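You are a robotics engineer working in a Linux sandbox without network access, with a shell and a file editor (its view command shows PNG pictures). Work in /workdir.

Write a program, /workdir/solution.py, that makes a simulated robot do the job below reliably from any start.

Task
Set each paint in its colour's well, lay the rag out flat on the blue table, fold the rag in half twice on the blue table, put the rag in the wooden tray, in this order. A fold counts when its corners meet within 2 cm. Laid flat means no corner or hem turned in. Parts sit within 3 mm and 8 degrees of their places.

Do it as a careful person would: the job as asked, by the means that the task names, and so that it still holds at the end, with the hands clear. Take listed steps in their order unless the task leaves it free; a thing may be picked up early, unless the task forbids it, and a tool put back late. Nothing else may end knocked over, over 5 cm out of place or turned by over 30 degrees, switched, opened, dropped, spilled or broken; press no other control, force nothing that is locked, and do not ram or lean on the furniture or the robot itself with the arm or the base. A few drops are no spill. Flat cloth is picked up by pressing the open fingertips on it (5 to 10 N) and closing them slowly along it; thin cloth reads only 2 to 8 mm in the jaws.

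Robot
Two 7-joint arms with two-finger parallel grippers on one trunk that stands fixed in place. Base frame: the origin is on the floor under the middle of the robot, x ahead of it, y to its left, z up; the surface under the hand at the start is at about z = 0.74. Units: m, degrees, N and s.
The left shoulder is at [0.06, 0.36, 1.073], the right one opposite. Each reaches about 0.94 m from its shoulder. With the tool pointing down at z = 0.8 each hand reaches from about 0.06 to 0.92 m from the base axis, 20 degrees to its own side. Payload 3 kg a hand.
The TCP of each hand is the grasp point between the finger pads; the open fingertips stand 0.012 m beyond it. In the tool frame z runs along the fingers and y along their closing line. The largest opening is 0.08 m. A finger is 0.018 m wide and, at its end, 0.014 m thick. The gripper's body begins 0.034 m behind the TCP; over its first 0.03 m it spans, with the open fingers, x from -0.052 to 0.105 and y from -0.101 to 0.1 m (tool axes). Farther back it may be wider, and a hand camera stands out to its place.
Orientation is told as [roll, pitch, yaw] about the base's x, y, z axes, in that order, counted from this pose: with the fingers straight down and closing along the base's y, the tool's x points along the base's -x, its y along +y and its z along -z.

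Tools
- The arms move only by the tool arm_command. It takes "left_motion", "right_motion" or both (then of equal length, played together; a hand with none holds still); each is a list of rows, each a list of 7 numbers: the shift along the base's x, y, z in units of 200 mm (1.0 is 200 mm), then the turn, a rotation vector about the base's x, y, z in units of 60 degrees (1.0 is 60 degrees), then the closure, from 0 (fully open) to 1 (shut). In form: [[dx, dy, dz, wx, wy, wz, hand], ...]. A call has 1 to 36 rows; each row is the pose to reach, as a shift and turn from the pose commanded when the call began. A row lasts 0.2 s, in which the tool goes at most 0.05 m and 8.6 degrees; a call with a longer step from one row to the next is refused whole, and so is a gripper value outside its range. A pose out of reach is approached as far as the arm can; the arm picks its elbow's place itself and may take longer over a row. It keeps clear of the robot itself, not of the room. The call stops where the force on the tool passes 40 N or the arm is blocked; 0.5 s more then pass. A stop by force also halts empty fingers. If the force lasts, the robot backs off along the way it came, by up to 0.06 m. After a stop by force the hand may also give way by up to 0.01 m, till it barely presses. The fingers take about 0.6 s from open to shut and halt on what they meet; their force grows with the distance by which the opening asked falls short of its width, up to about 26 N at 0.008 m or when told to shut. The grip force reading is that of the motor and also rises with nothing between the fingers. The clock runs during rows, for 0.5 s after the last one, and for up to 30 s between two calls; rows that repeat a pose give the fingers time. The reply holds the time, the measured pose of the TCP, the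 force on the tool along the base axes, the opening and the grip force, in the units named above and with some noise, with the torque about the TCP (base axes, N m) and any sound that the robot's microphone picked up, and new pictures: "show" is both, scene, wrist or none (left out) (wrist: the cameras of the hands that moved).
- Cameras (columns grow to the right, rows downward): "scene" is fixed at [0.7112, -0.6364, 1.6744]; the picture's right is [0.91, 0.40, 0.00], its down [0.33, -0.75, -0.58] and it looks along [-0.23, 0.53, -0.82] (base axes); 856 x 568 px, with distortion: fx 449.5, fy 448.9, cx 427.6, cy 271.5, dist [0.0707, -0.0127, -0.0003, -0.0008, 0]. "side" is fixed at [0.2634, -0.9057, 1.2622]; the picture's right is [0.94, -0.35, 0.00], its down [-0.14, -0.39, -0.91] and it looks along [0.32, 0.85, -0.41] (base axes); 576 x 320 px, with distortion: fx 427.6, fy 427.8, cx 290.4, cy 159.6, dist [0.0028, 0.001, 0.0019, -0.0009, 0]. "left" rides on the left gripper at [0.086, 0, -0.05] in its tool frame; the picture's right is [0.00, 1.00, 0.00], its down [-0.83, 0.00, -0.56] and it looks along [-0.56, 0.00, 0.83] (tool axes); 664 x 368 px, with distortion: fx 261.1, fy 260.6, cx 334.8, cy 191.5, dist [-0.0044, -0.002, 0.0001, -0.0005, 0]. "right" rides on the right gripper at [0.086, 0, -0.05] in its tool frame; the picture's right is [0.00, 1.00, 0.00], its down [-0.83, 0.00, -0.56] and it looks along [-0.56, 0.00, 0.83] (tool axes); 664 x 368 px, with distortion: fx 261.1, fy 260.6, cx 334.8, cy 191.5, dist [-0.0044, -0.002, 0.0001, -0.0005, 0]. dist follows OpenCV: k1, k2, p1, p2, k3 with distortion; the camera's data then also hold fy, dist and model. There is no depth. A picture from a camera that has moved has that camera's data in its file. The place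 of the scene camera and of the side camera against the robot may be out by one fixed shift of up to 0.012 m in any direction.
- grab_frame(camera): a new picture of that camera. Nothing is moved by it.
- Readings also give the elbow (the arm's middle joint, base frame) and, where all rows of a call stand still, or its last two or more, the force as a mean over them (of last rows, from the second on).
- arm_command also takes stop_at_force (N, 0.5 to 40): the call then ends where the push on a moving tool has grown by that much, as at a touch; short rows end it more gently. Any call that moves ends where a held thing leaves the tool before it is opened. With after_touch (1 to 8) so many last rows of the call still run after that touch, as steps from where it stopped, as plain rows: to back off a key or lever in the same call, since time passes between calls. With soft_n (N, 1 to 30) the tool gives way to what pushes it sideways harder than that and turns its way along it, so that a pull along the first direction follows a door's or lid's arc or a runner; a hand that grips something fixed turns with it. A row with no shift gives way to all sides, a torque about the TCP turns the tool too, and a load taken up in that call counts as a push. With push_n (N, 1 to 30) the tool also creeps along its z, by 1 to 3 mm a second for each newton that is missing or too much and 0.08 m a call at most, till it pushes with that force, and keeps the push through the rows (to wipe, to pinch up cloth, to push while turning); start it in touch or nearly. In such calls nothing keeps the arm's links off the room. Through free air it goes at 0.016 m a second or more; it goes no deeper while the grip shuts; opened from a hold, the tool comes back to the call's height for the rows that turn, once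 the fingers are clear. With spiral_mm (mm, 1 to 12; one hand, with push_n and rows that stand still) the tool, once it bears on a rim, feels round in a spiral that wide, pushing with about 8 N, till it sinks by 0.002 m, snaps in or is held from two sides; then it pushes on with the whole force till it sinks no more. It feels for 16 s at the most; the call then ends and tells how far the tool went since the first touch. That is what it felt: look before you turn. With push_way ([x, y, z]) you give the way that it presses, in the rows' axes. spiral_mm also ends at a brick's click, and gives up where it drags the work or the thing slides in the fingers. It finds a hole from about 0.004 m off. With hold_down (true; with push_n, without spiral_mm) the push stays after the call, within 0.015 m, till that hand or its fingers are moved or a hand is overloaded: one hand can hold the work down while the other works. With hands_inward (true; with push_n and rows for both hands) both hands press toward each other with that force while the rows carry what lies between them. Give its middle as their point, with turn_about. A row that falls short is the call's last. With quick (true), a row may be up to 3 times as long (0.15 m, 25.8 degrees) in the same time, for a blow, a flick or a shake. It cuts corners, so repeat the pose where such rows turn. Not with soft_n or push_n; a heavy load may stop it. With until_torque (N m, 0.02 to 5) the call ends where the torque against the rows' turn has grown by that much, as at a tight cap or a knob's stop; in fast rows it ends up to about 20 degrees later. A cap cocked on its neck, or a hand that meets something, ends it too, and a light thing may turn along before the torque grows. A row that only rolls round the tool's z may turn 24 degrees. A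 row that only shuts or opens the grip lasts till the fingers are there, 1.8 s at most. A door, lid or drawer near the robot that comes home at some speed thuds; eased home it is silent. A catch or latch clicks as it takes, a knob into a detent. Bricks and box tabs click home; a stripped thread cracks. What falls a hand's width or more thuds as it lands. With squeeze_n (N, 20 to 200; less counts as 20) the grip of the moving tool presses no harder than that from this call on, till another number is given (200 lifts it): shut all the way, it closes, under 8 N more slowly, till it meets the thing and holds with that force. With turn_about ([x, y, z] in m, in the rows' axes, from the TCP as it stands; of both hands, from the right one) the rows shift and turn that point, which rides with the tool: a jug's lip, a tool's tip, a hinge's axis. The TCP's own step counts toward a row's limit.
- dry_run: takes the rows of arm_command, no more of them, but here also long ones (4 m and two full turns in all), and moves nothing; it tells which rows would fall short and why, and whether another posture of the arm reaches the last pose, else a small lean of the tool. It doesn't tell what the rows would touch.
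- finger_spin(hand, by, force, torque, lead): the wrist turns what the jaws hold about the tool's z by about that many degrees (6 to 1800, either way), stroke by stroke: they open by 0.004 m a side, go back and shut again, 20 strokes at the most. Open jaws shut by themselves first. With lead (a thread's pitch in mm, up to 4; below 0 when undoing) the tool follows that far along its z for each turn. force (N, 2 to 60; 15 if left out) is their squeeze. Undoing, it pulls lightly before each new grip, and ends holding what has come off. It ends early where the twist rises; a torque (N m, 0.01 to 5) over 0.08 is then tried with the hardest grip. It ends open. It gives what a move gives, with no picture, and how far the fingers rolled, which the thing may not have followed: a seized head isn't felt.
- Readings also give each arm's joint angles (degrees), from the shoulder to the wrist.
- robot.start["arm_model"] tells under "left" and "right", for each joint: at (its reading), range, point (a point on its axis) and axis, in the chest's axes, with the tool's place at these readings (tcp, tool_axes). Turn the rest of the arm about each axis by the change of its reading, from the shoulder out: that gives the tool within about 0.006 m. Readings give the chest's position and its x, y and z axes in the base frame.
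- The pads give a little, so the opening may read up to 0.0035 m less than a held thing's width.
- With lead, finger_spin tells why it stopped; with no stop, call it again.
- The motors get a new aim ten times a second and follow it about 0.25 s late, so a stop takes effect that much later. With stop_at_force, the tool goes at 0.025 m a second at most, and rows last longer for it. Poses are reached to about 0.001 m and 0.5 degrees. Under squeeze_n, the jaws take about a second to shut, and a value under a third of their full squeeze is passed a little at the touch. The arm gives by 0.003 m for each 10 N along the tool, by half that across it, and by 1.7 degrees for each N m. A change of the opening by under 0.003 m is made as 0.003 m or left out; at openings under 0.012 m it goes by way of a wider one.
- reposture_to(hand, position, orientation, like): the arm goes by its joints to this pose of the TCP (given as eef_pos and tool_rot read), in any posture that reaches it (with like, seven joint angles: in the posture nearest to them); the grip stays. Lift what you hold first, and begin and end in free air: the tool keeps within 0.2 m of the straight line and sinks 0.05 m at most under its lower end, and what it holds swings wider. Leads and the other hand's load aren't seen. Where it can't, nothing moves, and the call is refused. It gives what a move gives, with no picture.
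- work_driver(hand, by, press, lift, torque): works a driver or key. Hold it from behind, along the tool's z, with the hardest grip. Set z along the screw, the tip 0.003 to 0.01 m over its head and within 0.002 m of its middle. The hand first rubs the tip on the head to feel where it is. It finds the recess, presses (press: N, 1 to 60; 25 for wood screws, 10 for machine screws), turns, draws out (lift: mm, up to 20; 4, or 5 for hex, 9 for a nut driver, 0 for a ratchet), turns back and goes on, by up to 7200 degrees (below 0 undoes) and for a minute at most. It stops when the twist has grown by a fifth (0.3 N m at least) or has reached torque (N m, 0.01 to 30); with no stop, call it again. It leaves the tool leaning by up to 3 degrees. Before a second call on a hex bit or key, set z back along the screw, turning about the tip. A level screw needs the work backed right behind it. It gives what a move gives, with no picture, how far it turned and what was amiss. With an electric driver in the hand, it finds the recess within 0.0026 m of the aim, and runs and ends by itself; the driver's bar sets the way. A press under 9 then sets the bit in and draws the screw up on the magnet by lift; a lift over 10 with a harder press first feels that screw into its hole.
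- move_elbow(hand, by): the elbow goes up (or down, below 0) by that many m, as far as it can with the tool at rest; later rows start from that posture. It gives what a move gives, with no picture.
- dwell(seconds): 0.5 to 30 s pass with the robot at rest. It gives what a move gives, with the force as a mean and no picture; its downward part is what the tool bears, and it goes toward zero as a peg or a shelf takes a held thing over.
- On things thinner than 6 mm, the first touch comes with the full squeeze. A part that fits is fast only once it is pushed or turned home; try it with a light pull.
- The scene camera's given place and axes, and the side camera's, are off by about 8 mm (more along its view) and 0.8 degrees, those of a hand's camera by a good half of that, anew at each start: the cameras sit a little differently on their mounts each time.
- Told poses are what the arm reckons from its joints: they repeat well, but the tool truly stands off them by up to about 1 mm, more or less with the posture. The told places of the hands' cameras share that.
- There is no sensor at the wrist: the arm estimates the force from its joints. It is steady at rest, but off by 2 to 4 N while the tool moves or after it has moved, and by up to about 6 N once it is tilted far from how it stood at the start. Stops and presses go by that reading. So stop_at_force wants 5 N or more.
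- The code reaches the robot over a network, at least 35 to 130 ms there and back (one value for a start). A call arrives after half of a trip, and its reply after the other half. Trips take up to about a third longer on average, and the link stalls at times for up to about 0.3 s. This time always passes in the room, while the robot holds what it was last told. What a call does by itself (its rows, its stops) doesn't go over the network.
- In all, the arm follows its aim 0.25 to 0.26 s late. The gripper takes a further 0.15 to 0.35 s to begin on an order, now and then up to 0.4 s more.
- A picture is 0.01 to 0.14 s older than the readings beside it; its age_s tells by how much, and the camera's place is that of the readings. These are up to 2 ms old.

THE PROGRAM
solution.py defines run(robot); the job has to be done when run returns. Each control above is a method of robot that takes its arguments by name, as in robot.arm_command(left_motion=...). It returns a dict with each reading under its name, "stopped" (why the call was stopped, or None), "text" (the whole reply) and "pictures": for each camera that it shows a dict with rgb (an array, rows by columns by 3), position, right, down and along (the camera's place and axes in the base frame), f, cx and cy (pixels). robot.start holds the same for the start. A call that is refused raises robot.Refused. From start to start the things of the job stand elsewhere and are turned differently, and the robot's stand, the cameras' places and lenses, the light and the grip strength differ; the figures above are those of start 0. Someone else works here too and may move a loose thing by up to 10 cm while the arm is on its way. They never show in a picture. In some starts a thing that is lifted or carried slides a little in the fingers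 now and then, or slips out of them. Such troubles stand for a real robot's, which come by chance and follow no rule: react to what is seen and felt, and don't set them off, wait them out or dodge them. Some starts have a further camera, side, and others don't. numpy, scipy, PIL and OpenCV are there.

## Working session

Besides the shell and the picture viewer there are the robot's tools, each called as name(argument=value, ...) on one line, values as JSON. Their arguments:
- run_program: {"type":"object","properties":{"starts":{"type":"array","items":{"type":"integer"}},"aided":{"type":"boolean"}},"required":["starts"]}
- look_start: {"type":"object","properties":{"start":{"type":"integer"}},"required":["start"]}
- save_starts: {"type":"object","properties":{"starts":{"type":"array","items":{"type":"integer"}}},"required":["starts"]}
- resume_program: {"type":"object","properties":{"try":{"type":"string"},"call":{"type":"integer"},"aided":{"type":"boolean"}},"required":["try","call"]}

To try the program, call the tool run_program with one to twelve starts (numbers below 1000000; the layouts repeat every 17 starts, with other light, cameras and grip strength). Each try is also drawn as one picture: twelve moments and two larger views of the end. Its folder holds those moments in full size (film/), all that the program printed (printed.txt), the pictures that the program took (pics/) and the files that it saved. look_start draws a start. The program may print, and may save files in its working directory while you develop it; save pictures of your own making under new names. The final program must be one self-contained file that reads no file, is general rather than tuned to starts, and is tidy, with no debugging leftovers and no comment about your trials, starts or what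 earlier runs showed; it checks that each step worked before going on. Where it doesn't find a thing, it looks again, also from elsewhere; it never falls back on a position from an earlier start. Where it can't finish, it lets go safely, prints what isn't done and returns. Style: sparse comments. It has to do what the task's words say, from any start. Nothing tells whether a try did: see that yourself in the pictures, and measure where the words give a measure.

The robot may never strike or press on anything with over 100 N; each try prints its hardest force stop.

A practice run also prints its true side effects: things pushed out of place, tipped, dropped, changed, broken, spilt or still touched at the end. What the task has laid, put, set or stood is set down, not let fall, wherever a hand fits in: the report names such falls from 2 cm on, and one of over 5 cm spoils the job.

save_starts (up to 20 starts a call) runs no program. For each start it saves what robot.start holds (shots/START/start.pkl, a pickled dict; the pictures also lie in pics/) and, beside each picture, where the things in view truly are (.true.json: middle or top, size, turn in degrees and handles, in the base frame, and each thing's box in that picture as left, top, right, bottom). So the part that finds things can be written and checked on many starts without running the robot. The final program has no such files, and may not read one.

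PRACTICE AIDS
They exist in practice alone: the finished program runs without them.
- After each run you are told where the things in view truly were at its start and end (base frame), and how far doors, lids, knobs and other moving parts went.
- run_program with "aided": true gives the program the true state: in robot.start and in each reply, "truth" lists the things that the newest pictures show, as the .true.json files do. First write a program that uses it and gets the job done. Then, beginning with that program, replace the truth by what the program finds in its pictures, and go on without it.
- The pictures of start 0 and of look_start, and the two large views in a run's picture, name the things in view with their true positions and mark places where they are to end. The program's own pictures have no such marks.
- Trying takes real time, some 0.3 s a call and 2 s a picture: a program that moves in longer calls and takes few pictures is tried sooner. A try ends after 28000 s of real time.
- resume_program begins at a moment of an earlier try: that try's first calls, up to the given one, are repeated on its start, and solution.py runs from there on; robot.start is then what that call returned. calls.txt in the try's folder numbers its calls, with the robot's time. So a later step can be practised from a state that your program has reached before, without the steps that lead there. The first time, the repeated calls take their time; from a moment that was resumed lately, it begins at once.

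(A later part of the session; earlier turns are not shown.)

```bash
cd /workdir; cat dev/spy.py dev/y.py dev/q10.py
```

```text
import os as _os, time as _time, json as _json
_LOG = open('log.txt', 'w')
def log(*a): print(*a, file=_LOG, flush=True)
np.set_printoptions(precision=4, suppress=True, linewidth=200)
_T0 = _time.time(); LIMIT = 1800
class Spy:
    def __init__(s, r):
        s.r = r; s.start = r.start; s.Refused = r.Refused; s.n = 0; s.truth = r.start.get('truth'); s.last = r.start
    def __getattr__(s, name):
        f = getattr(s.r, name)
        def call(**k):
            t0 = _time.time()
            if t0 - _T0 > LIMIT: raise SystemError('time')
            r = f(**k); s.n += 1
            if r.get('truth'): s.truth = r['truth']
            if name == 'grab_frame':
                log(f"#{s.n} pic {k['camera']}")
                if r.get('truth'): _json.dump(r['truth'], open(f'truth_{s.n}.json', 'w'))
                return r
            s.last = r
            hs = [h for h in ('left', 'right') if h + '_motion' in k or k.get('hand') == h]
            o = ' '.join(f'{a}={v}' for a, v in k.items() if not a.endswith('_motion'))
            log(f"#{s.n} t={r.get('time')} ({_time.time()-t0:.0f}s) {name if name!='arm_command' else len(k[hs[0]+'_motion'])} {o}")
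            for h in hs: log(f"    {h[0]} {r[h+'_eef_pos']} {r[h+'_tool_rot']} F={r[h+'_contact_force']} gap={r[h+'_finger_gap']} gf={r[h+'_grasp_force']} q={[round(x) for x in r[h+'_joint angles']]}")
            if r.get('stopped'): log('    STOP', r['stopped'])
            for l in r['text'].split('\n'):
                if l and not l.startswith(('left_', 'right_', 'time', 'chest', 'stopped in', 'stops so far')) and 'joints allow' not in l: log('    TEXT', l)
            return r
        return call
    def thing(s, name): return [t for t in s.truth if t['name'] == name]
def variant(tag):
    for i in range(100):
        try: _os.mkdir(f'/tmp/var_{tag}_{i}'); return i
        except FileExistsError: pass

class Y(X):
    def __init__(s, robot):
        X.__init__(s, robot); s.e = np.array([max(s.x0 + 0.03, 0.40), np.clip(0, s.cy - 0.22, s.cy - 0.12)]); s.o = s.e + [0.16, 0]
    def drag(s, L, R, L2, R2, a=0, turn=0, t=0, push=4, op=0.0):
        rig = s.rig; s.down(L, R, op, t, push, a=a); n = int(max(np.linalg.norm(L2 - L) / 0.015, abs(turn) / 5, 3)); P = {h: [] for h in HANDS}
        for i in range(1, n + 1):
            f = i / n; m = (L + R) / 2 * (1 - f) + (L2 + R2) / 2 * f; b = bearing(L - R) + f * wrap(bearing(L2 - R2) - bearing(L - R)); d = np.linalg.norm(L - R) * (1 - f) + f * np.linalg.norm(L2 - R2)
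            for h, k in SIDE.items(): P[h].append((at(m + k * d / 2 * way(b), rig.place(h)[2]), Rotation.from_euler('z', f * turn, degrees=True).as_matrix() @ rig.axes(h), None))
        rig.move(**P, rest=1, push_n=push); rig.shift(HANDS, [0, 0, 0.06], step=0.02)
    def predrag(s):
        c = s.cs(); ok = lambda d: all(stretch(h, at(c[i] + d - [0.018, 0], 0.75), facing(-k * 90)) < FULL_STRETCH - 0.008 for h, k, i in (('left', 1, 3), ('right', -1, 2)))
        if ok(np.zeros(2)): return
        d = np.array([0, s.o[1] - c[:, 1].mean()])
        while not ok(d): d[0] -= 0.01
        L = (c[0] + c[3]) / 2 + [0, -0.012]; R = (c[1] + c[2]) / 2 + [0, 0.012]; d[0] -= 0.01
        s.drag(L, R, L + d, R + d); s.cs('P', np.array([s.x0, 0]))
    def tips(s, P, roll, t, g=None):
        out = {}
        for (h, k), p in zip(SIDE.items(), P):
            ax = tipped(facing(-k * 90, t), 0, roll); out[h] = (p - 0.012 * ax[:, 2], ax, g)
        return out
    def go(s, poses, **k): return s.rig.move(**{h: [p[h] for p in poses] for h in HANDS}, **k)
    def scoop(s, ys, n, roll=45, t=0):
        rig = s.rig; c = np.array([np.cos(np.radians(roll)), 0, np.sin(np.radians(roll))])
        pose = lambda dx, dz, g, out=0: s.tips([np.array([s.x0 + dx, y + k * out, 0.74 + dz]) + c * g / 2 for y, k in zip(ys, (1, -1))], roll, t, g)
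        s.go([pose(-0.04, 0.07, 0.066, 0.02)])
        for h in HANDS: rig.raise_elbow(h)
        s.go([pose(-0.05, 0.03, 0.066), pose(-0.05, -0.026, 0.066), pose(-0.012, -0.026, 0.066)], step=0.018, rest=1); s.pics(n + '0')
        s.go([pose(-0.008, -0.004, 0.04), pose(-0.006, 0.002, 0.02)], count=3, rest=1); s.pics(n + 'g')
        rig.grip(HANDS, 0, rest=1, squeeze_n=26); s.pics(n + '1'); s.cs(n + 'shut', np.array([s.x0, 0]))
        if min(rig.gap(h) for h in HANDS) < 0.001: raise Trouble('empty')
    def corners3(s):
        s.cs(); return np.array(s.r.thing('rag')[0]['own_corners'])
    def turnover(s, ys, pairs, n, t=0, end=30, bias=0.0, h_end=0.036):
        """pairs: per hand (held corner ids, target corner ids)"""
        rig = s.rig; c = s.corners3(); tip = [rig.place(h) + 0.012 * rig.axes(h)[:, 2] for h in HANDS]
        depth = [np.linalg.norm((c[A].mean(0) - p)[[0, 2]]) for (A, B), p in zip(pairs, tip)]; dy = [p[1] - c[A].mean(0)[1] for (A, B), p in zip(pairs, tip)]
        if len(pairs[0][0]) == 2: depth = [depth[1]] * 2
        log('N', n, 'depth', np.round(np.array(depth) * 1000))
        xB = np.mean([c[B, 0].mean() for A, B in pairs]); D = np.clip(xB - max(0.69, s.x0 + 0.195), 0, 0.12)
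        s.go([s.tips([at([s.x0 + dx, y], 0.74 + z) for y in ys], r, t) for dx, z, r in ((0.0 - D * 0.4, 0.05, 40), (0.05 - D, 0.105, 22))], step=0.02, rest=1)
        def aim(P):
            c = s.cs(n + 'aim', np.array([s.x0, 0]))
            return [s.tips([at(c[B].mean(0) + [u - (d - 0.025), y + bias], 0.74 + z) for (A, B), d, y in zip(pairs, depth, dy)], r, t) for u, z, r in P]
        s.go(aim([(-0.20, 0.115, 10), (-0.14, 0.12, 0), (-0.085, 0.088, -18), (-0.058, 0.06, -end)]), step=0.02, rest=1); s.pics(n + 'near')
        s.go(aim([(-0.035, h_end, -end)]), step=0.012, rest=1); s.pics(n + 'down'); s.cs(n + 'down', np.array([s.x0, 0]))
        rig.grip(HANDS, 0.04, count=2, rest=1); s.pics(n + 'open'); rig.shift(HANDS, [0.018, 0, 0.005], step=0.01); rig.shift(HANDS, [0, 0, 0.07], step=0.02)
        return s.cs(n, np.array([s.x0, 0]))
    def fold1(s, bias=0.0):
        c = s.cs(); y = c[:2, 1].mean(); w = min(np.linalg.norm(c[0] - c[1]) + 0.008, 0.319); ins = np.array([0.05, 0.0]); side = np.array([0, 0.018]); X_ = s.x0 - 0.032
        s.drag(c[0] + ins - side, c[1] + ins + side, np.array([X_, y + w / 2]) + ins - side, np.array([X_, y - w / 2]) + ins + side)
        c = s.cs('E1', np.array([s.x0, 0])); ys = c[0, 1] - 0.013, c[1, 1] + 0.013; s.scoop(ys, 'F1')
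        c = s.turnover(ys, [([0], [3]), ([1], [2])], 'F1', bias=bias); s.top('F1', c.mean(0) - [0.08, 0], 0.3); return c
    def turn_strip(s, mode):
        c = s.cs(); A, B = c[1:3].mean(0), c[[0, 3]].mean(0); b = bearing(B - A); H = (A + B) / 2; n = way(b + 90); half = np.linalg.norm(B - A) / 2
        P = lambda H, b, u, v: H + u * way(b) + v * way(b + 90); H2 = np.array([max(s.x0 + 0.18, 0.5), s.o[1] - 0.075])
        if mode == 0: s.away('left'); s.push_to(P(H, b, 0, 0.075), b + 90 - 180, P(H2, 0, 0, 0.075), -b, op=0.08)
        else: s.drag(P(H, b, 0.075, 0.13), P(H, b, -0.075, 0.02), P(H2, 0, 0.075, 0.13), P(H2, 0, -0.075, 0.02), a=b - 90 + 36, turn=-b, t=-8)
        c = s.cs('R', np.array([s.x0, 0])); A, B = c[1:3].mean(0), c[[0, 3]].mean(0); b = bearing(B - A); A2 = np.array([s.x0 - 0.032, A[1]])
        s.drag(P(A, b, 0.05, 0.133), P(A, b, 0.05, 0.013), P(A2, 0, 0.05, 0.133), P(A2, 0, 0.05, 0.013), a=b, turn=-b, t=-12)
        c = s.cs('E2', np.array([s.x0, 0])); s.top('E2', A2 + [0.16, 0.07], 0.3); return c
    def fold2(s):
        c = s.cs(); y = c[1:3, 1].max(); ys = y + 0.133, y + 0.013; s.scoop(ys, 'F2', t=-12)
        c = s.turnover(ys, [([1, 2], [0, 3])] * 2, 'F2', t=-12, end=24); s.top('F2', c.mean(0) + [-0.08, 0.08], 0.28); return c
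    def carry(s, T):
        s.away('left'); c = s.cs(); C = c.mean(0); b = bearing(s.out.mean(0) - C); b %= 360; p = C + 0.10 * way(b); y = s.o[1] - 0.05; q = np.array([max(s.x0 + 0.14, 0.45), y])
        s.push_to(p, b, q, -b, op=0.07); c = s.cs('R2', np.array([s.x0, 0])); C = c.mean(0); b = bearing(s.out.mean(0) - C)
        s.push_to(C + 0.075 * way(b), b, np.array([s.x0 - 0.042 + 0.075, y]), -b); c = s.cs('slid', np.array([s.x0, 0]))
        s.face(c.mean(0)[1]); s.totray(T, 0.195, lead=45, end=30, z=0.79)

def run(robot):
    x = Y(robot); k = [0, 3, 4, 2, 7, 8, 9, 10, 11, 12, 13, 16].index(START % 17); log('VAR', k % 2, k // 2 % 2)
    try:
        x.away('left'); x.park(); T = np.array([max(x.x0 + 0.2, 0.5), x.cy - 0.56]); x.predrag()
        x.flatten(0, 0, 0.32, 'A')
        if k % 2: x.smooth(3, 1, 0.456, 'S1'); x.smooth(0, 2, 0.448, 'S2')
        x.fold1(0.004); x.turn_strip(k // 2 % 2); x.fold2(); x.carry(T)
    except Trouble as e: log('TROUBLE', e)
```

```bash
cd /workdir; cat dev/x.py; cat dev/ik.py dev/uv.sh dev/last.sh dev/sheet.py dev/vs.py dev/dry.py
```

```text
START = int(_os.getcwd().split('start')[-1])
SIDE = {'left': 1, 'right': -1}
class X:
    def __init__(s, robot):
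        s.r = Spy(robot); s.rig = Rig(s.r); s.r.grab_frame(camera='scene')
        t = s.r.thing('blue table')[0]['top']; s.x0 = t[0] - 0.34; s.cy = t[1]
        s.e = np.array([max(s.x0 + 0.04, 0.44), np.clip(0, s.cy - 0.17, s.cy - 0.12)]); s.o = s.e + [0.16, 0]
    def cs(s, name=None, o=None, a=0):
        o = s.e if o is None else o
        s.r.grab_frame(camera='scene'); t = s.r.thing('rag')[0]; c = np.array(t['own_corners']); s.out = np.array(t['corners'])[:, :2]
        if name:
            d = c[:, :2] - o; D = lambda i, j: int(1000 * np.linalg.norm(c[i] - c[j]))
            log('UV', name, 'u', np.round(d @ way(a) * 1000).astype(int), 'v', np.round(d @ way(a + 90) * 1000).astype(int), 'z', np.round(c[:, 2] * 1000 - 740).astype(int),
                'p', D(0, 1), D(3, 2), 'q', D(0, 3), D(1, 2), 'd', D(0, 2), D(1, 3), 'max', max(D(i, j) for i in range(4) for j in range(4)), 'open', t['lies_open'], 'top', round(t['top_z'] * 1000 - 740), 'gap', s.rig.gap('left'), s.rig.gap('right'))
        return c[:, :2]
    def pic(s, h, name):
        v = s.rig.view(h); cv2.imwrite(f'v_{name}_{h[0]}.png', v.rgb[..., ::-1]); return v
    def pics(s, name): s.pic('left', name); s.pic('right', name)
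    def away(s, h='right'):
        s.rig.travel(h, np.array([0.45, -0.42 if h == 'right' else 0.42, 1.0]), facing(60 if h == 'right' else -60))
    def top(s, name, spot, h=0.33, yaw=-20):
        s.away(); v = s.rig.look('left', spot, h, yaw)
        cv2.imwrite(f't_{name}.png', v.plan(make_grid(spot, 0.21, 0.001), 0.743)[0][::-1, ::-1, ::-1])
    def park(s):
        rig = s.rig; t = s.r.thing('cloth tray')[0]; c = np.array(t['top'][:2]); out = -90 + wrap(t['yaw'] + 90, 90); s.home = (c, out)
        s.slide(c, out, np.array([max(s.x0 + 0.2, 0.5), s.cy - 0.69 + 0.13]), -90)
    def slide(s, c, out, c2, out2):
        rig = s.rig; p = c + 0.116 * way(out)
        rig.travel('right', at(p, 0.80), facing(out + 90), 0.04)
        rig.move(right=(at(p, 0.766), facing(out + 90), None), stop_at_force=8)
        rig.grip(['right'], 0, rest=2, squeeze_n=60)
        rig.move(right=(at(c2 + 0.116 * way(out2), 0.767), facing(out2 + 90), None), step=0.025, rest=1)
        rig.grip(['right'], 0.035, rest=1); rig.shift(['right'], [0, 0, 0.08])
    def form(s, c, a, w, P, t=0, g=None, **k):
        u, v = way(a), way(a + 90); T = lambda r: Rotation.from_rotvec(at(v, 0) * r, degrees=True).as_matrix()
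        return s.rig.move(**{h: [(at(c + u * p[0] + k_ * v * w / 2, p[1]), T(p[2] if len(p) > 2 else 0) @ facing(a - k_ * 90, t), g) for p in P] for h, k_ in SIDE.items()}, **k)
    def down(s, L, R, op, t=0, push=7, a=None, roll=0):
        rig = s.rig; a = bearing(L - R) - 90 if a is None else a; v = way(a + 90); pts = {}
        for (h, k), p in zip(SIDE.items(), (L, R)):
            for pitch in range(t, 40):
                if stretch(h, at(p, 0.75), facing(a - k * 90, pitch)) < FULL_STRETCH - 0.004: break
            pts[h] = (p, Rotation.from_rotvec(at(v, 0) * roll, degrees=True).as_matrix() @ facing(a - k * 90, pitch), k)
        for h in HANDS:
            if rig.place(h)[2] < 0.84: rig.move(**{h: (at(rig.place(h), 0.86), None, None)})
        rig.move(**{h: [(at(p + k * 0.03 * v, 0.86), ax, op)] for h, (p, ax, k) in pts.items()})
        for h in HANDS: rig.raise_elbow(h)
        rig.move(**{h: [(at(p, 0.81), ax, op), (at(p, 0.775), ax, op)] for h, (p, ax, k) in pts.items()}, rest=1)
        for h, (p, ax, k) in pts.items(): rig.move(**{h: (at(p, 0.745), ax, None)}, stop_at_force=6)
        rig.shift(HANDS, [1e-5, 0, 0], rest=1, push_n=push)
        return (L + R) / 2, a, np.linalg.norm(L - R)
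    def corner_pinch(s, cl, cr, body, name, op=0.044, ins=0.018, side=0.012, sweep=0, rows=6, t=0, sl=None, lift=0, stop=0.013):
        rig = s.rig; v = unit(cl - cr); a = bearing(v) - 90; sl = (side, side) if sl is None else sl
        m, a, w = s.down(cl + body * ins * way(a) - sl[0] * v, cr + body * ins * way(a) + sl[1] * v, op, t)
        s.pics(name + '0'); d = body * sweep * (op - stop) / 2 * way(a)
        rig.shift(HANDS, at(d + 1e-5, 0), stop, count=rows, push_n=7)
        if lift:
            s.pics(name + 'g'); rig.shift(HANDS, [0, 0, lift + 0.005]); rig.grip(HANDS, 0.013, count=3); rig.grip(HANDS, 0, rest=2, squeeze_n=26)
        else: rig.grip(HANDS, 0, rest=2, push_n=7, squeeze_n=26)
        s.pics(name + '1'); log('GAP', name, rig.gap('left'), rig.gap('right'))
        if min(rig.gap(h) for h in HANDS) < 0.001: raise Trouble('empty')
        return m + d, a, w
    def hang(s, m, a, w, c, th, w2, z=1.06, t=0, body=1):
        P = []
        for f, zz, du in ((0.0, 0.79, 0.005), (0.1, 0.92, 0.05), (0.4, z - 0.02, 0.06), (1, z, 0)):
            aa = a + f * (th - a); ww = w + f * (w2 - w); cc = m + f * (c - m) + body * du * way(aa)
            P.append((cc, aa, ww, zz))
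        s.rig.move(**{h: [(at(cc + k * way(aa + 90) * ww / 2, zz), facing(aa - k * 90, t), None) for cc, aa, ww, zz in P] for h, k in SIDE.items()}, step=0.03, rest=3)
    def release(s, op=0.044, up=0.07):
        s.rig.grip(HANDS, op, count=2, rest=1); s.rig.shift(HANDS, [0, 0, up], step=0.02)
    def spread(s, out, op=0.046, push=4):
        rig = s.rig
        rig.shift(HANDS, [1e-5, 0, 0], rest=4, push_n=push)
        rig.shift(HANDS, at(out * op / 2, 0), op, count=5, rest=2, push_n=push)
        rig.shift(HANDS, [0, 0, 0.07], step=0.02)
    def ends(s, c, a):
        i = np.argsort(c @ way(a))[2:]; v = way(wrap(a, 180) + 90)
        return c[i[np.argsort(-c[i] @ v)]]
    def flatten(s, edge, th, L, name, **k):
        cl, cr = s.ends(s.cs(), edge); body = -1 if abs(wrap(edge)) < 90 else 1; w2 = 0.294
        m, a, w = s.corner_pinch(cl, cr, body, name, **k)
        o = s.o; sgn = -body; zt = 0.712 + L
        s.hang(m, a, w, o - sgn * 0.19 * way(th), th, w2, z=zt + 0.04, body=body); s.cs(name + 'hang', o, th)
        s.form(o, th, w2, [(sgn * u, z) for u, z in ((-0.18, zt + 0.02), (-0.1, zt - 0.08), (0.04, 0.83), (0.1, 0.78), (0.135, 0.759))], step=0.025, rest=1)
        s.release(); s.cs(name, o, th); s.top(name, o)
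    def zlay(s, m, a, w, e, th, L, w2, name, body, off=0.018, t=0, n=2):
        """e: where the corners are to meet; the fold lies toward body*way(th)."""
        zt = 0.712 + L; F = lambda P: [(body * u, z) for u, z in P]
        s.hang(m, a, w, e - body * 0.03 * way(th), th, w2, z=zt + 0.04, body=body, t=t); s.cs(name + 'hang', e, th)
        s.form(e, th, w2, F([(-0.03, zt + 0.02), (0.04, zt - 0.03), (0.13, zt - 0.095), (L / 2 + 0.01, zt - L / 2 + 0.025)]), t, step=0.02, rest=1)
        c = s.cs(name + 'half', e, th); s.pics(name + 'half')
        ids = np.argsort(body * c @ way(th))[:2]; ids = ids[np.argsort(-c[ids] @ way(th + 90))]
        def frame(c):
            if n == 2: return c[ids].mean(0), bearing(c[ids[0]] - c[ids[1]]) - 90
            return c[ids].mean(0) + s.hem * (w2 / 2 + 0.014) * way(th - 90), th
        e2, th2 = frame(c)
        s.form(e2, th2, w2, F([(L / 2 - 0.03, 0.875), (0.085, 0.835), (0.05, 0.795), (off + 0.01, 0.774)]), t, step=0.02, rest=1)
        c = s.cs(name + 'near', e, th); s.pics(name + 'near'); e2, th2 = frame(c)
        s.form(e2, th2, w2, F([(off, 0.761 if n == 2 else 0.767)]), t, step=0.02, rest=1); s.cs(name + 'down', e, th)
        s.release(); s.cs(name, e2, th2); s.top(name, e + body * 0.08 * way(th))
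    def zfold(s, edge, th, L, **k):
        cl, cr = s.ends(s.cs(), edge); body = -1 if abs(wrap(edge)) < 90 else 1
        m, a, w = s.corner_pinch(cl, cr, body, 'Z', **k)
        s.zlay(m, a, w, s.o - body * 0.08 * way(th), th, L, 0.62 - L - 0.024, 'F1', body)
    def midfold(s, L, R, c0, th, op, stop, n, sgn=1, t=-12, lift=0.004, top=0.95, pull=0.0, roll=0, end=0.766, push=8, drag=0.0):
        rig = s.rig; m, a, w = s.down(L, R, op, t, push); s.cs(n + 'down', m, a); s.pics(n + 'down')
        rig.shift(HANDS, [1e-5, 0, 0], stop, count=max(2, int((op - stop) / 0.006)), push_n=push); s.cs(n + 'gath', m, a)
        if lift:
            rig.shift(HANDS, [0, 0, lift + 0.005]); rig.grip(HANDS, 0.013, count=4); rig.grip(HANDS, 0, rest=2, squeeze_n=26)
        else: rig.grip(HANDS, 0, rest=2, squeeze_n=26, push_n=push)
        s.cs(n + 'shut', m, a); s.pics(n + 'shut')
        s.form(m, a, w, [(0, 0.83), (0, top)], t, step=0.02, rest=1); w += pull
        s.form(c0, th, w, [(-0.10 * sgn, top, sgn * roll)], t, step=0.025, rest=4); s.cs(n + 'hang', c0, th); s.pics(n + 'hang')
        e = min(roll, 15)
        P = [(-0.10, 0.915, roll), (-0.05, 0.885, roll), (0.0, 0.85, roll), (0.045, 0.81, min(roll, 30)), (0.075, end + e * 0.0005, e)]
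        s.form(c0, th, w, [(sgn * u, z, sgn * r) for u, z, r in P], t, step=0.02, rest=1); s.cs(n + 'laid', c0, th); s.pics(n + 'laid')
        s.release(0.03); c = s.cs(n, c0, th); s.top(n, c0, 0.28); return c
    def smooth(s, i, j, want, name, push=4, ins=0.02):
        rig = s.rig; c = s.cs(); L, R = c[i], c[j]; v = unit(L - R); d = np.clip(want - np.linalg.norm(L - R), 0.004, 0.04)
        s.down(L - ins * v, R + ins * v, 0.0, push=push, a=0)
        rig.move(**{h: (rig.place(h) + at(k * v * d / 2, 0), None, None) for h, k in SIDE.items()}, count=4, rest=2, push_n=push)
        s.cs(name + 'pull', s.o); rig.shift(HANDS, [0, 0, 0.06], step=0.02); s.cs(name, s.o)
    def ridge(s, L, R, op, stop, n, t=0, lift=0.004, push=8):
        rig = s.rig; m, a, w = s.down(L, R, op, t, push); s.cs(n + 'down', m, a)
        rig.shift(HANDS, [1e-5, 0, 0], stop, count=max(2, int((op - stop) / 0.007)), push_n=push); s.cs(n + 'gath', m, a); s.pics(n + 'gath')
        if lift:
            rig.shift(HANDS, [0, 0, lift + 0.005]); rig.grip(HANDS, 0, squeeze_n=26)
        else: rig.grip(HANDS, 0, squeeze_n=26, push_n=push)
        s.cs(n + 'shut', m, a); s.pics(n + 'shut')
        s.form(m, a, w, [(0, 0.83), (0, 0.935)], t, step=0.025)
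        return w
    def lay(s, c0, th, w, n, t=0, sgn=-1, roll=45, hi=0, iron=0):
        rig = s.rig; F = lambda P: [(sgn * u, z, sgn * r) for u, z, r in P]
        s.form(c0, th, w, F([(-0.13, 0.925, roll)]), t, step=0.03, rest=2); s.cs(n + 'hang', c0, th); s.pics(n + 'hang')
        P = [(-0.11, 0.891, roll), (-0.04, 0.878, roll), (0.015, 0.845, roll), (0.048, 0.815, min(roll, 45))]
        P += [(0.058, 0.80, 40)] if hi else [(0.056, 0.79, min(roll, 27)), (0.06, 0.768 if t == 0 else 0.772, 10)]
        s.form(c0, th, w, F(P), t, step=0.02, rest=1); s.cs(n + 'laid', c0, th)
        rig.grip(HANDS, 0.026); rig.shift(HANDS, at(sgn * 0.02 * way(th), 0.045), step=0.02)
        c = s.cs(n, c0, th)
        if iron:
            for ww in (w, 0.15)[:iron]:
                s.form(c0, th, ww, F([(0.055, 0.80, 0), (0.055, 0.778, 0), (0.066, 0.768, 0), (0.072, 0.7555, 0), (0.072, 0.79, 0)]), t or -4, g=0.0, step=0.012)
            c = s.cs(n + 'iron', c0, th)
        s.top(n, c0, 0.28); return c
    def ridge2(s, L, R, stages, n, t=-12, push=8):
        rig = s.rig; m, a, w = s.down(L, R, stages[0][0], t, push); s.cs(n + 'down', m, a)
        for i, (op, stop, lift) in enumerate(stages):
            if i:
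                rig.shift(HANDS, [0, 0, 0.012], op, count=3)
                for h in HANDS: rig.move(**{h: (at(rig.place(h), 0.745), None, None)}, stop_at_force=6)
                rig.shift(HANDS, [1e-5, 0, 0], rest=1, push_n=push)
            rig.shift(HANDS, [1e-5, 0, 0], stop, count=max(2, int((op - stop) / 0.007)), push_n=push); s.cs(n + 'gath', m, a); s.pics(n + 'gath')
            if lift is None: continue
            rig.shift(HANDS, [0, 0, lift + 0.005]); rig.grip(HANDS, 0, squeeze_n=26); s.cs(n + 'shut', m, a); s.pics(n + 'shut')
        s.form(m, a, w, [(0, 0.83), (0, 0.935)], t, step=0.025)
        return w
    def press(s, c0, th, w, sgn, t, u=0.068, z=0.745):
        F = lambda P: [(sgn * u, z, 0) for u, z in P]
        s.form(c0, th, w, F([(u - 0.014, 0.805), (u - 0.014, 0.785), (u, 0.772)]), t, g=0.0, step=0.015)
        for h in HANDS: s.rig.move(**{h: (at(s.rig.place(h)[:2] + sgn * 0.004 * way(th), z), None, None)}, stop_at_force=6)
        s.rig.shift(HANDS, [0, 0, 0.05], step=0.02)
    def strip(s, c):
        i = np.argsort(c @ way(-45)); S = c.mean(0); u = unit(c[i[2:]].sum(0) - c[i[:2]].sum(0)); v = way(bearing(u) + 90)
        W = np.sort((s.out - S) @ v)[:2].mean(); h = min(((c[0] + c[1]) / 2 - S) @ v, ((c[2] + c[3]) / 2 - S) @ v)
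        return S + h * v, S + W * v, v
    def lay2(s, c0, th, w, n, t=-12, sgn=-1, roll=15, L=0.138, low=0.759, drag=0.02):
        rig = s.rig; F = lambda P: [(sgn * u, z, sgn * r) for u, z, r in P]; e = L - 0.085; z = 0.74 + L
        s.form(c0, th, w, F([(-0.15, z + 0.025, roll)]), t, step=0.03, rest=2); s.cs(n + 'hang', c0, th)
        P = [(-0.135, z - 0.007, roll), (-0.06, z - 0.018, roll), (e - 0.06, 0.825, roll), (e - 0.03 - drag / 2, 0.795, min(roll, 30)), (e - drag, 0.772, 10)]
        s.form(c0, th, w, F(P), t, step=0.02, rest=1); s.cs(n + 'mid', c0, th)
        s.form(c0, th, w, F([(e - drag * 0.7, low, 4), (e, low, 4)]), t, step=0.01, rest=1); s.cs(n + 'laid', c0, th); s.pics(n + 'laid')
        rig.grip(HANDS, 0.022); rig.shift(HANDS, at(sgn * 0.008 * way(th), 0.055), step=0.02)
        s.cs(n, c0, th); return e
    def pat(s, c0, n, hold=1, g=0.03):
        rig = s.rig; c = s.cs(); mid = s.out.mean(0); b = way(45 + 90 * round((bearing(c.mean(0) - mid) - 45) / 90)); p = c @ b
        goal = c[np.argmin(p)]; start = goal + (p.max() - p.min() + 0.016) * b
        if hold:
            q = mid - 0.06 * b; rig.travel('right', at(q, 0.79), facing(90, -8), 0.0); rig.move(right=(at(q, 0.745), None, None), stop_at_force=6)
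        else: s.away()
        yaw = bearing(-b); rig.travel('left', at(start, 0.775), facing(yaw), g); rig.move(left=(at(start, 0.745), None, None), stop_at_force=6)
        rig.move(left=(at(goal - 0.008 * b, rig.place('left')[2]), None, None), step=0.004, rest=1, push_n=4); s.cs(n + 'in', c0, 0); s.pic('left', n)
        rig.shift(['left'], at(0.012 * b, 0.003)); rig.shift(HANDS, [0, 0, 0.06], step=0.02); s.cs(n, c0, 0)
    def endpinch(s, c, a0, inner, outer=0.006, roll=3, lift=0, n='E', hem_in=0.014, fold_in=0.026):
        rig = s.rig; i = np.argsort(c @ way(a0)); u = unit(c[i[2:]].sum(0) - c[i[:2]].sum(0)); a = bearing(u); v = way(a + 90); s.A, s.B = i[:2], i[2:]
        E = c[s.A].mean(0); s.hem = -np.sign((s.out.mean(0) - E) @ v); across = -s.hem * v
        W = np.sort((s.out - E) @ across)[2:].mean(); h = ((c[s.A] - E) @ across).max(); u0 = ((c[s.A] - E) @ u).min() - outer
        op = inner - u0; stop = inner - 0.031
        H = E + (h + hem_in) * across + (u0 + inner) / 2 * u; F = H + (W - fold_in - h - hem_in) * across; s.hem_in = hem_in + h
        L, R = (H, F) if s.hem > 0 else (F, H)
        m, a, w = s.down(L, R, op, -12, 7, roll=-roll); s.cs(n + 'down', m, a); s.pics(n + '0'); d = (op - stop) / 2 * u
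        rig.shift(HANDS, at(d, 0), stop, count=6, push_n=7); s.pics(n + 'g')
        if lift: rig.shift(HANDS, [0, 0, lift + 0.005]); rig.grip(HANDS, 0, squeeze_n=26)
        else: rig.grip(HANDS, 0, rest=1, push_n=7, squeeze_n=26)
        s.cs(n + 'shut', m, a); s.pics(n + '1')
        return m + d, a, w
    def zlay2(s, m, a, w, e, th, n='F2', t=-12, off=0.028, roll=0):
        s.hang(m, a, w, e - 0.06 * way(th), th, w, z=1.07, t=t); s.cs(n + 'hang0', e, th); r = roll; dz = -0.008 * r / 45
        s.form(e, th, w, [(-0.05, 1.06 + dz, r)], t, rest=2); s.cs(n + 'hang', e, th)
        s.form(e, th, w, [(-0.03, 1.031 + dz, r), (0.04, 1.018 + dz, r), (0.095, 0.985 + dz, r), (0.145, 0.935, r * 0.7)], t, step=0.02, rest=1); s.cs(n + 'skim', e, th)
        s.form(e, th, w, [(0.18, 0.892, 0)], t, step=0.02, rest=1)
        c = s.cs(n + 'half', e, th); s.pics(n + 'half')
        e2 = c[s.B].mean(0) - s.hem * (w / 2 + s.hem_in) * way(th + 90)
        s.form(e2, th, w, [(0.13, 0.875), (0.085, 0.84), (0.055, 0.80), (off + 0.01, 0.778)], t, step=0.02, rest=1)
        c = s.cs(n + 'near', e2, th); s.pics(n + 'near')
        e2 = c[s.B].mean(0) - s.hem * (w / 2 + s.hem_in) * way(th + 90)
        s.form(e2, th, w, [(off, 0.764)], t, step=0.02, rest=1); s.cs(n + 'down', e2, th)
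        s.release(); c = s.cs(n, e2, th); s.top(n, e2 + 0.08 * way(th), 0.28); return c
    def tow(s, p, yaw, op, roll, sweep, lead, n='T', h='right', z=0.80):
        """pinch at p, closing across yaw; lead: bearing in which it is towed"""
        rig = s.rig; s.away('left'); ax = tipped(facing(yaw), lead + 180, roll)
        rig.travel(h, at(p, 0.775), ax, op); rig.move(**{h: (at(p, 0.745), None, None)}, stop_at_force=6); rig.shift([h], [1e-5, 0, 0], rest=1, push_n=6); s.pic(h, n + '0')
        rig.shift([h], at(-sweep * (op - 0.016) / 2 * way(lead) + 1e-5, 0), 0.016, count=8, push_n=6); s.pic(h, n + 'g')
        rig.grip([h], 0, rest=1, push_n=6, squeeze_n=26); s.cs(n + 'shut', p, lead); s.pic(h, n + '1')
        return rig.place(h)[:2]
    def classic(s, m, a, w, n='F2', t=-12, end=0.04, z=0.762, roll=0):
        B = s.cs()[s.B].mean(0); u = way(a); D = (B - m) @ u
        s.form(m, a, w, [(0.005, 0.775), (0.04, 0.812), (D / 2 - 0.02, 0.855), (D - 0.095, 0.825)], t, step=0.02, rest=1)
        c = s.cs(n + 'near', B, a); e = c[s.B].mean(0) - s.hem * (w / 2 + s.hem_in) * way(a + 90)
        s.form(e, a, w, [(-end - 0.017, 0.785, roll), (-end, z, roll)], t, step=0.015, rest=1); s.cs(n + 'down', e, a); s.pics(n + 'down')
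        return e
    def push_to(s, p, yaw, q, turn=0, h='right', op=0.06, push=4):
        rig = s.rig; rig.travel(h, at(p, 0.785), facing(yaw), op); rig.move(**{h: (at(p, 0.745), None, None)}, stop_at_force=5)
        rig.move(**{h: (at(q, rig.place(h)[2] - 0.0005), facing(yaw + turn), None)}, step=0.012, rest=1, push_n=push); rig.shift([h], [0, 0, 0.06], step=0.02)
    def face(s, y, roll=45, h='right', n='T'):
        rig = s.rig; ax = tipped(facing(90 if h == 'right' else -90), 0, roll); z = ax[:, 2]; c = np.array([np.cos(np.radians(roll)), 0, np.sin(np.radians(roll))])
        pose = lambda dx, dz, g: (np.array([s.x0 + dx, y, 0.74 + dz]) + c * g / 2 - 0.012 * z, ax, g)
        rig.travel(h, pose(-0.05, 0.06, 0.06)[0], ax, 0.06); rig.move(**{h: [pose(-0.05, -0.022, 0.06), pose(-0.012, -0.022, 0.06)]}, step=0.015, rest=1); s.pic(h, n + '0'); s.cs(n + 'under')
        rig.move(**{h: [pose(-0.008, -0.004, 0.04), pose(-0.006, 0.003, 0.02)]}, count=3, rest=1); s.pic(h, n + 'g')
        rig.grip([h], 0, rest=1, squeeze_n=26); s.pic(h, n + '1'); s.cs(n + 'shut')
    def totray(s, T, L, h='right', n='T', roll=45, end=36, z=0.785, lead=0):
        rig = s.rig; p = rig.place(h); A = lambda r: tipped(facing(90 + lead), lead, r); A0 = lambda r: tipped(facing(90), 0, r)
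        rig.move(**{h: [(p + [0.005, 0, 0.05], A0(roll), None), (p + [0.03, 0, L * 0.75], A0(roll / 2), None), (p + [0.08, 0, L + 0.06], A0(0), None)]}, step=0.02, rest=1); s.cs(n + 'hang'); s.pic(h, n + 'hang')
        H = (L + 0.02) / 2; F = lambda P: [(at(T + u * way(lead), zz), A(r), None) for u, zz, r in P]
        rig.move(**{h: F([(H, 0.745 + L + 0.06, 0)])}, step=0.025, rest=2)
        rig.move(**{h: F([(H, 0.745 + L + 0.012, 5), (H - 0.35 * L, 0.745 + 0.88 * L, 20), (H - 0.7 * L, 0.745 + 0.55 * L, end), (-H + 0.03, z, end)])}, step=0.015, rest=1); s.cs(n + 'in', T); s.pic(h, n + 'in')
        rig.grip([h], 0.04, count=2, rest=1); rig.shift([h], at(-0.018 * way(lead), 0.004), step=0.01); rig.shift([h], [0, 0, 0.08], step=0.02); s.cs(n, T)
        v = rig.look('right', T, 0.3, 20); cv2.imwrite(f't_{n}.png', v.plan(make_grid(T, 0.21, 0.001), 0.748)[0][::-1, ::-1, ::-1])
import pickle,glob,numpy as np,sys
from scipy.spatial.transform import Rotation as R
from scipy.optimize import least_squares
sys.path.insert(0,'/workdir/dev')
from ld import src
g=src('core'); facing,tipped=g['facing'],g['tipped']
S=pickle.load(open(sorted(glob.glob('/workdir/shots/*/start.pkl'))[0],'rb')); M=S['arm_model']; CH=np.array([0,0,1.073])
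def fk(h,q):
    m=M[h]; Rm=np.eye(3); t=np.zeros(3); pts=[]
    for i in range(7):
        p=np.array(m['point'][i]); a=np.array(m['axis'][i]); pts.append(Rm@p+t+CH)
        r=R.from_rotvec(a/np.linalg.norm(a)*np.radians(q[i]-m['at'][i])).as_matrix(); t=Rm@(p-r@p)+t; Rm=Rm@r
    return Rm@np.array(m['tcp'])+t+CH, Rm@np.array(m['tool_axes']).T, np.array(pts)
def swivel(h,pts):
    s,e,w=pts[0],pts[3],pts[5]; d=(w-s)/np.linalg.norm(w-s); up=np.array([0,0,1.])-d*d[2]; up/=np.linalg.norm(up); out=np.cross(up,d)*(1 if h=='left' else -1)
    return np.degrees(np.arctan2((e-s)@out,(e-s)@up))
def ik(h,p,A,sw,q0):
    def f(q):
        P,B,pts=fk(h,q); return np.r_[(P-p)*100,R.from_matrix(B@A.T).as_rotvec()*20,(swivel(h,pts)-sw)*.05]
    r=least_squares(f,q0,max_nfev=60); return r.x,r.cost,fk(h,r.x)[2]
if __name__=='__main__':
    rng=np.array(M['left']['range'])
    for h,k in (('left',1),):
      for name,p,roll,t in (('x355 y147',(.325,.147,.75),45,0),('x355 y06',(.325,.06,.75),45,-12),('x355 y11',(.325,.11,.75),45,-12),('x505 y147',(.475,.147,.75),45,0),('x505 y06',(.475,.06,.75),45,-12),('x255',(.24,.147,.75),22,0),('x255 y06',(.24,.06,.75),22,-12),('end',(.62,.06,.79),-25,-12)):
        A=tipped(facing(-k*90,t),0,roll); q=np.array(M[h]['at'],float); q[6]=-40; print(name)
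        for sw in (0,20,40,60,80,100):
            q,c,pts=ik(h,np.array(p),A,sw,q); print('  ',sw,np.round(q).astype(int),'elbow',np.round(pts[3],2),'' if c<1e-3 else 'X')
#!/bin/bash
# uv.sh run regex [starts regex]
for d in $(ls -d /workdir/runs/$(printf %03d $1)_start* | sort -t t -k3 -n | grep -E "start(${3:-.*})\$"); do echo "== ${d##*start} $(grep -h '^VAR' $d/log.txt | sed 's/VAR//' | tr '\n' '|' | cut -c1-80)"; grep -E "^UV ($2) |STOP.*block|TEXT.*reach.*\(row|^TROUBLE" $d/log.txt | sed -E 's/^UV //; s/  */ /g; s/\[ /[/g; s/ p [0-9]+ [0-9]+ q [0-9]+ [0-9]+ d [0-9]+ [0-9]+//; s/open [0-9.]+ //; s/ hand out of reach, approached as far as the arm can://; s/0\.0([0-9]{3})/\1/g' | cut -c1-120; done
#!/bin/bash
for d in $(ls -d /workdir/runs/* | tail -${1:-1}); do echo "== ${d##*/} $(grep -h '^VAR' $d/log.txt | sed 's/VAR//' | tr '\n' '|' | cut -c1-80)"; grep -E "^UV (${2:-[^ ]*}) |STOP.*(block|40)|TEXT.*reach.*\(row|^TROUBLE|^N " $d/log.txt | sed -E 's/^UV //; s/  */ /g; s/\[ /[/g; s/ p [0-9]+ [0-9]+ q [0-9]+ [0-9]+ d [0-9]+ [0-9]+//; s/open [0-9.]+ //; s/ hand out of reach, approached as far as the arm can://; s/0\.0([0-9]{3})/\1/g' | cut -c1-130; done
from ld import *
n=int(sys.argv[1]); sc=float(sys.argv[2]); names=sys.argv[3].split(','); sel=[int(a) for a in sys.argv[5:]]; mode=sys.argv[4] if len(sys.argv)>4 else 'h'
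ds=[d for d in runs(n) if not sel or sno(d) in sel]
def get(d,nm):
    im=cv2.imread(f'{d}/{nm}.png')
    if im is None: return np.zeros((10,10,3),np.uint8)
    if nm.startswith('v_'): im=im[60:330,150:520]
    im=cv2.resize(im,None,fx=sc,fy=sc,interpolation=cv2.INTER_AREA); cv2.putText(im,f'{sno(d)} {nm[2:]}',(3,12),0,.4,(0,255,255),1); return im
if mode=='h': tile([get(d,nm) for nm in names for d in ds],len(ds))
elif mode=='v': tile([get(d,nm) for d in ds for nm in names],len(names))
else: tile([get(d,nm) for d in ds for nm in names],int(mode))
from ld import *
d=sorted(glob.glob('/workdir/runs/*'))[-1] if sys.argv[1]=='-' else glob.glob('/workdir/runs/'+sys.argv[1]+'*')[0]
names=sys.argv[2].split(','); hs=sys.argv[3] if len(sys.argv)>3 else 'lr'; ims=[]; sc=.62
for h in hs:
    for n in names:
        im=cv2.imread(f'{d}/v_{n}_{h}.png')
        if im is None: im=cv2.imread(f'{d}/t_{n}.png'); im=np.zeros((268,410,3),np.uint8) if im is None else cv2.resize(im,(268,268),interpolation=cv2.INTER_AREA)
        else: im=im[100:368,130:540]
        cv2.putText(im,n+' '+h,(3,16),0,.6,(0,255,255),1); ims.append(cv2.resize(im,None,fx=sc,fy=sc,interpolation=cv2.INTER_AREA))
tile(ims,len(names) if len(hs)>1 else min(len(names),6))
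"""runs solution.run against a fake robot to catch plain errors"""
import sys, os, json, glob, pickle, numpy as np, runpy, tempfile
from scipy.spatial.transform import Rotation as R
src=sys.argv[1]; truths=sorted(glob.glob(f'/workdir/runs/{src}/truth_*.json'), key=lambda f:int(f.split('_')[-1][:-5]))
start=pickle.load(open('/workdir/shots/6/start.pkl','rb')); code='/workdir/solution.py'
class Robot:
    class Refused(Exception): pass
    def __init__(s): s.start=dict(start); s.st=dict(start); s.n=0; s.start['truth']=json.load(open(truths[0]))
    def rep(s):
        s.n+=1; t=[f for f in truths if int(f.split('_')[-1][:-5])<=s.n] or truths[:1]
        return dict(s.st, stopped=None, text='', truth=json.load(open(t[-1])))
    def arm_command(s,**k):
        for h in ('left','right'):
            if h+'_motion' in k:
                m=np.array(k[h+'_motion']); assert len(m)<=36; d=np.diff(np.r_[np.zeros((1,7)),m],axis=0)
                assert np.linalg.norm(d[:,:3],axis=1).max()*0.2<=0.0501,(s.n,d)
                s.st[h+'_eef_pos']=list(np.array(s.st[h+'_eef_pos'])+m[-1,:3]*0.2)
                s.st[h+'_tool_rot']=list((R.from_rotvec(m[-1,3:6]*60,degrees=True)*R.from_euler('xyz',s.st[h+'_tool_rot'],degrees=True)).as_euler('xyz',degrees=True))
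                s.st[h+'_finger_gap']=max(0.003,0.08*(1-m[-1,6]))
        return s.rep()
    def grab_frame(s,camera): return s.rep()
    def move_elbow(s,**k): return s.rep()
    def dwell(s,**k): return s.rep()
for k in sys.argv[2:]:
    d=tempfile.mkdtemp(suffix=f'_start{k}'); os.chdir(d); r=Robot(); runpy.run_path(code)['run'](r); print(k,'ok',r.n); os.system(f'rm -rf {d}')
```

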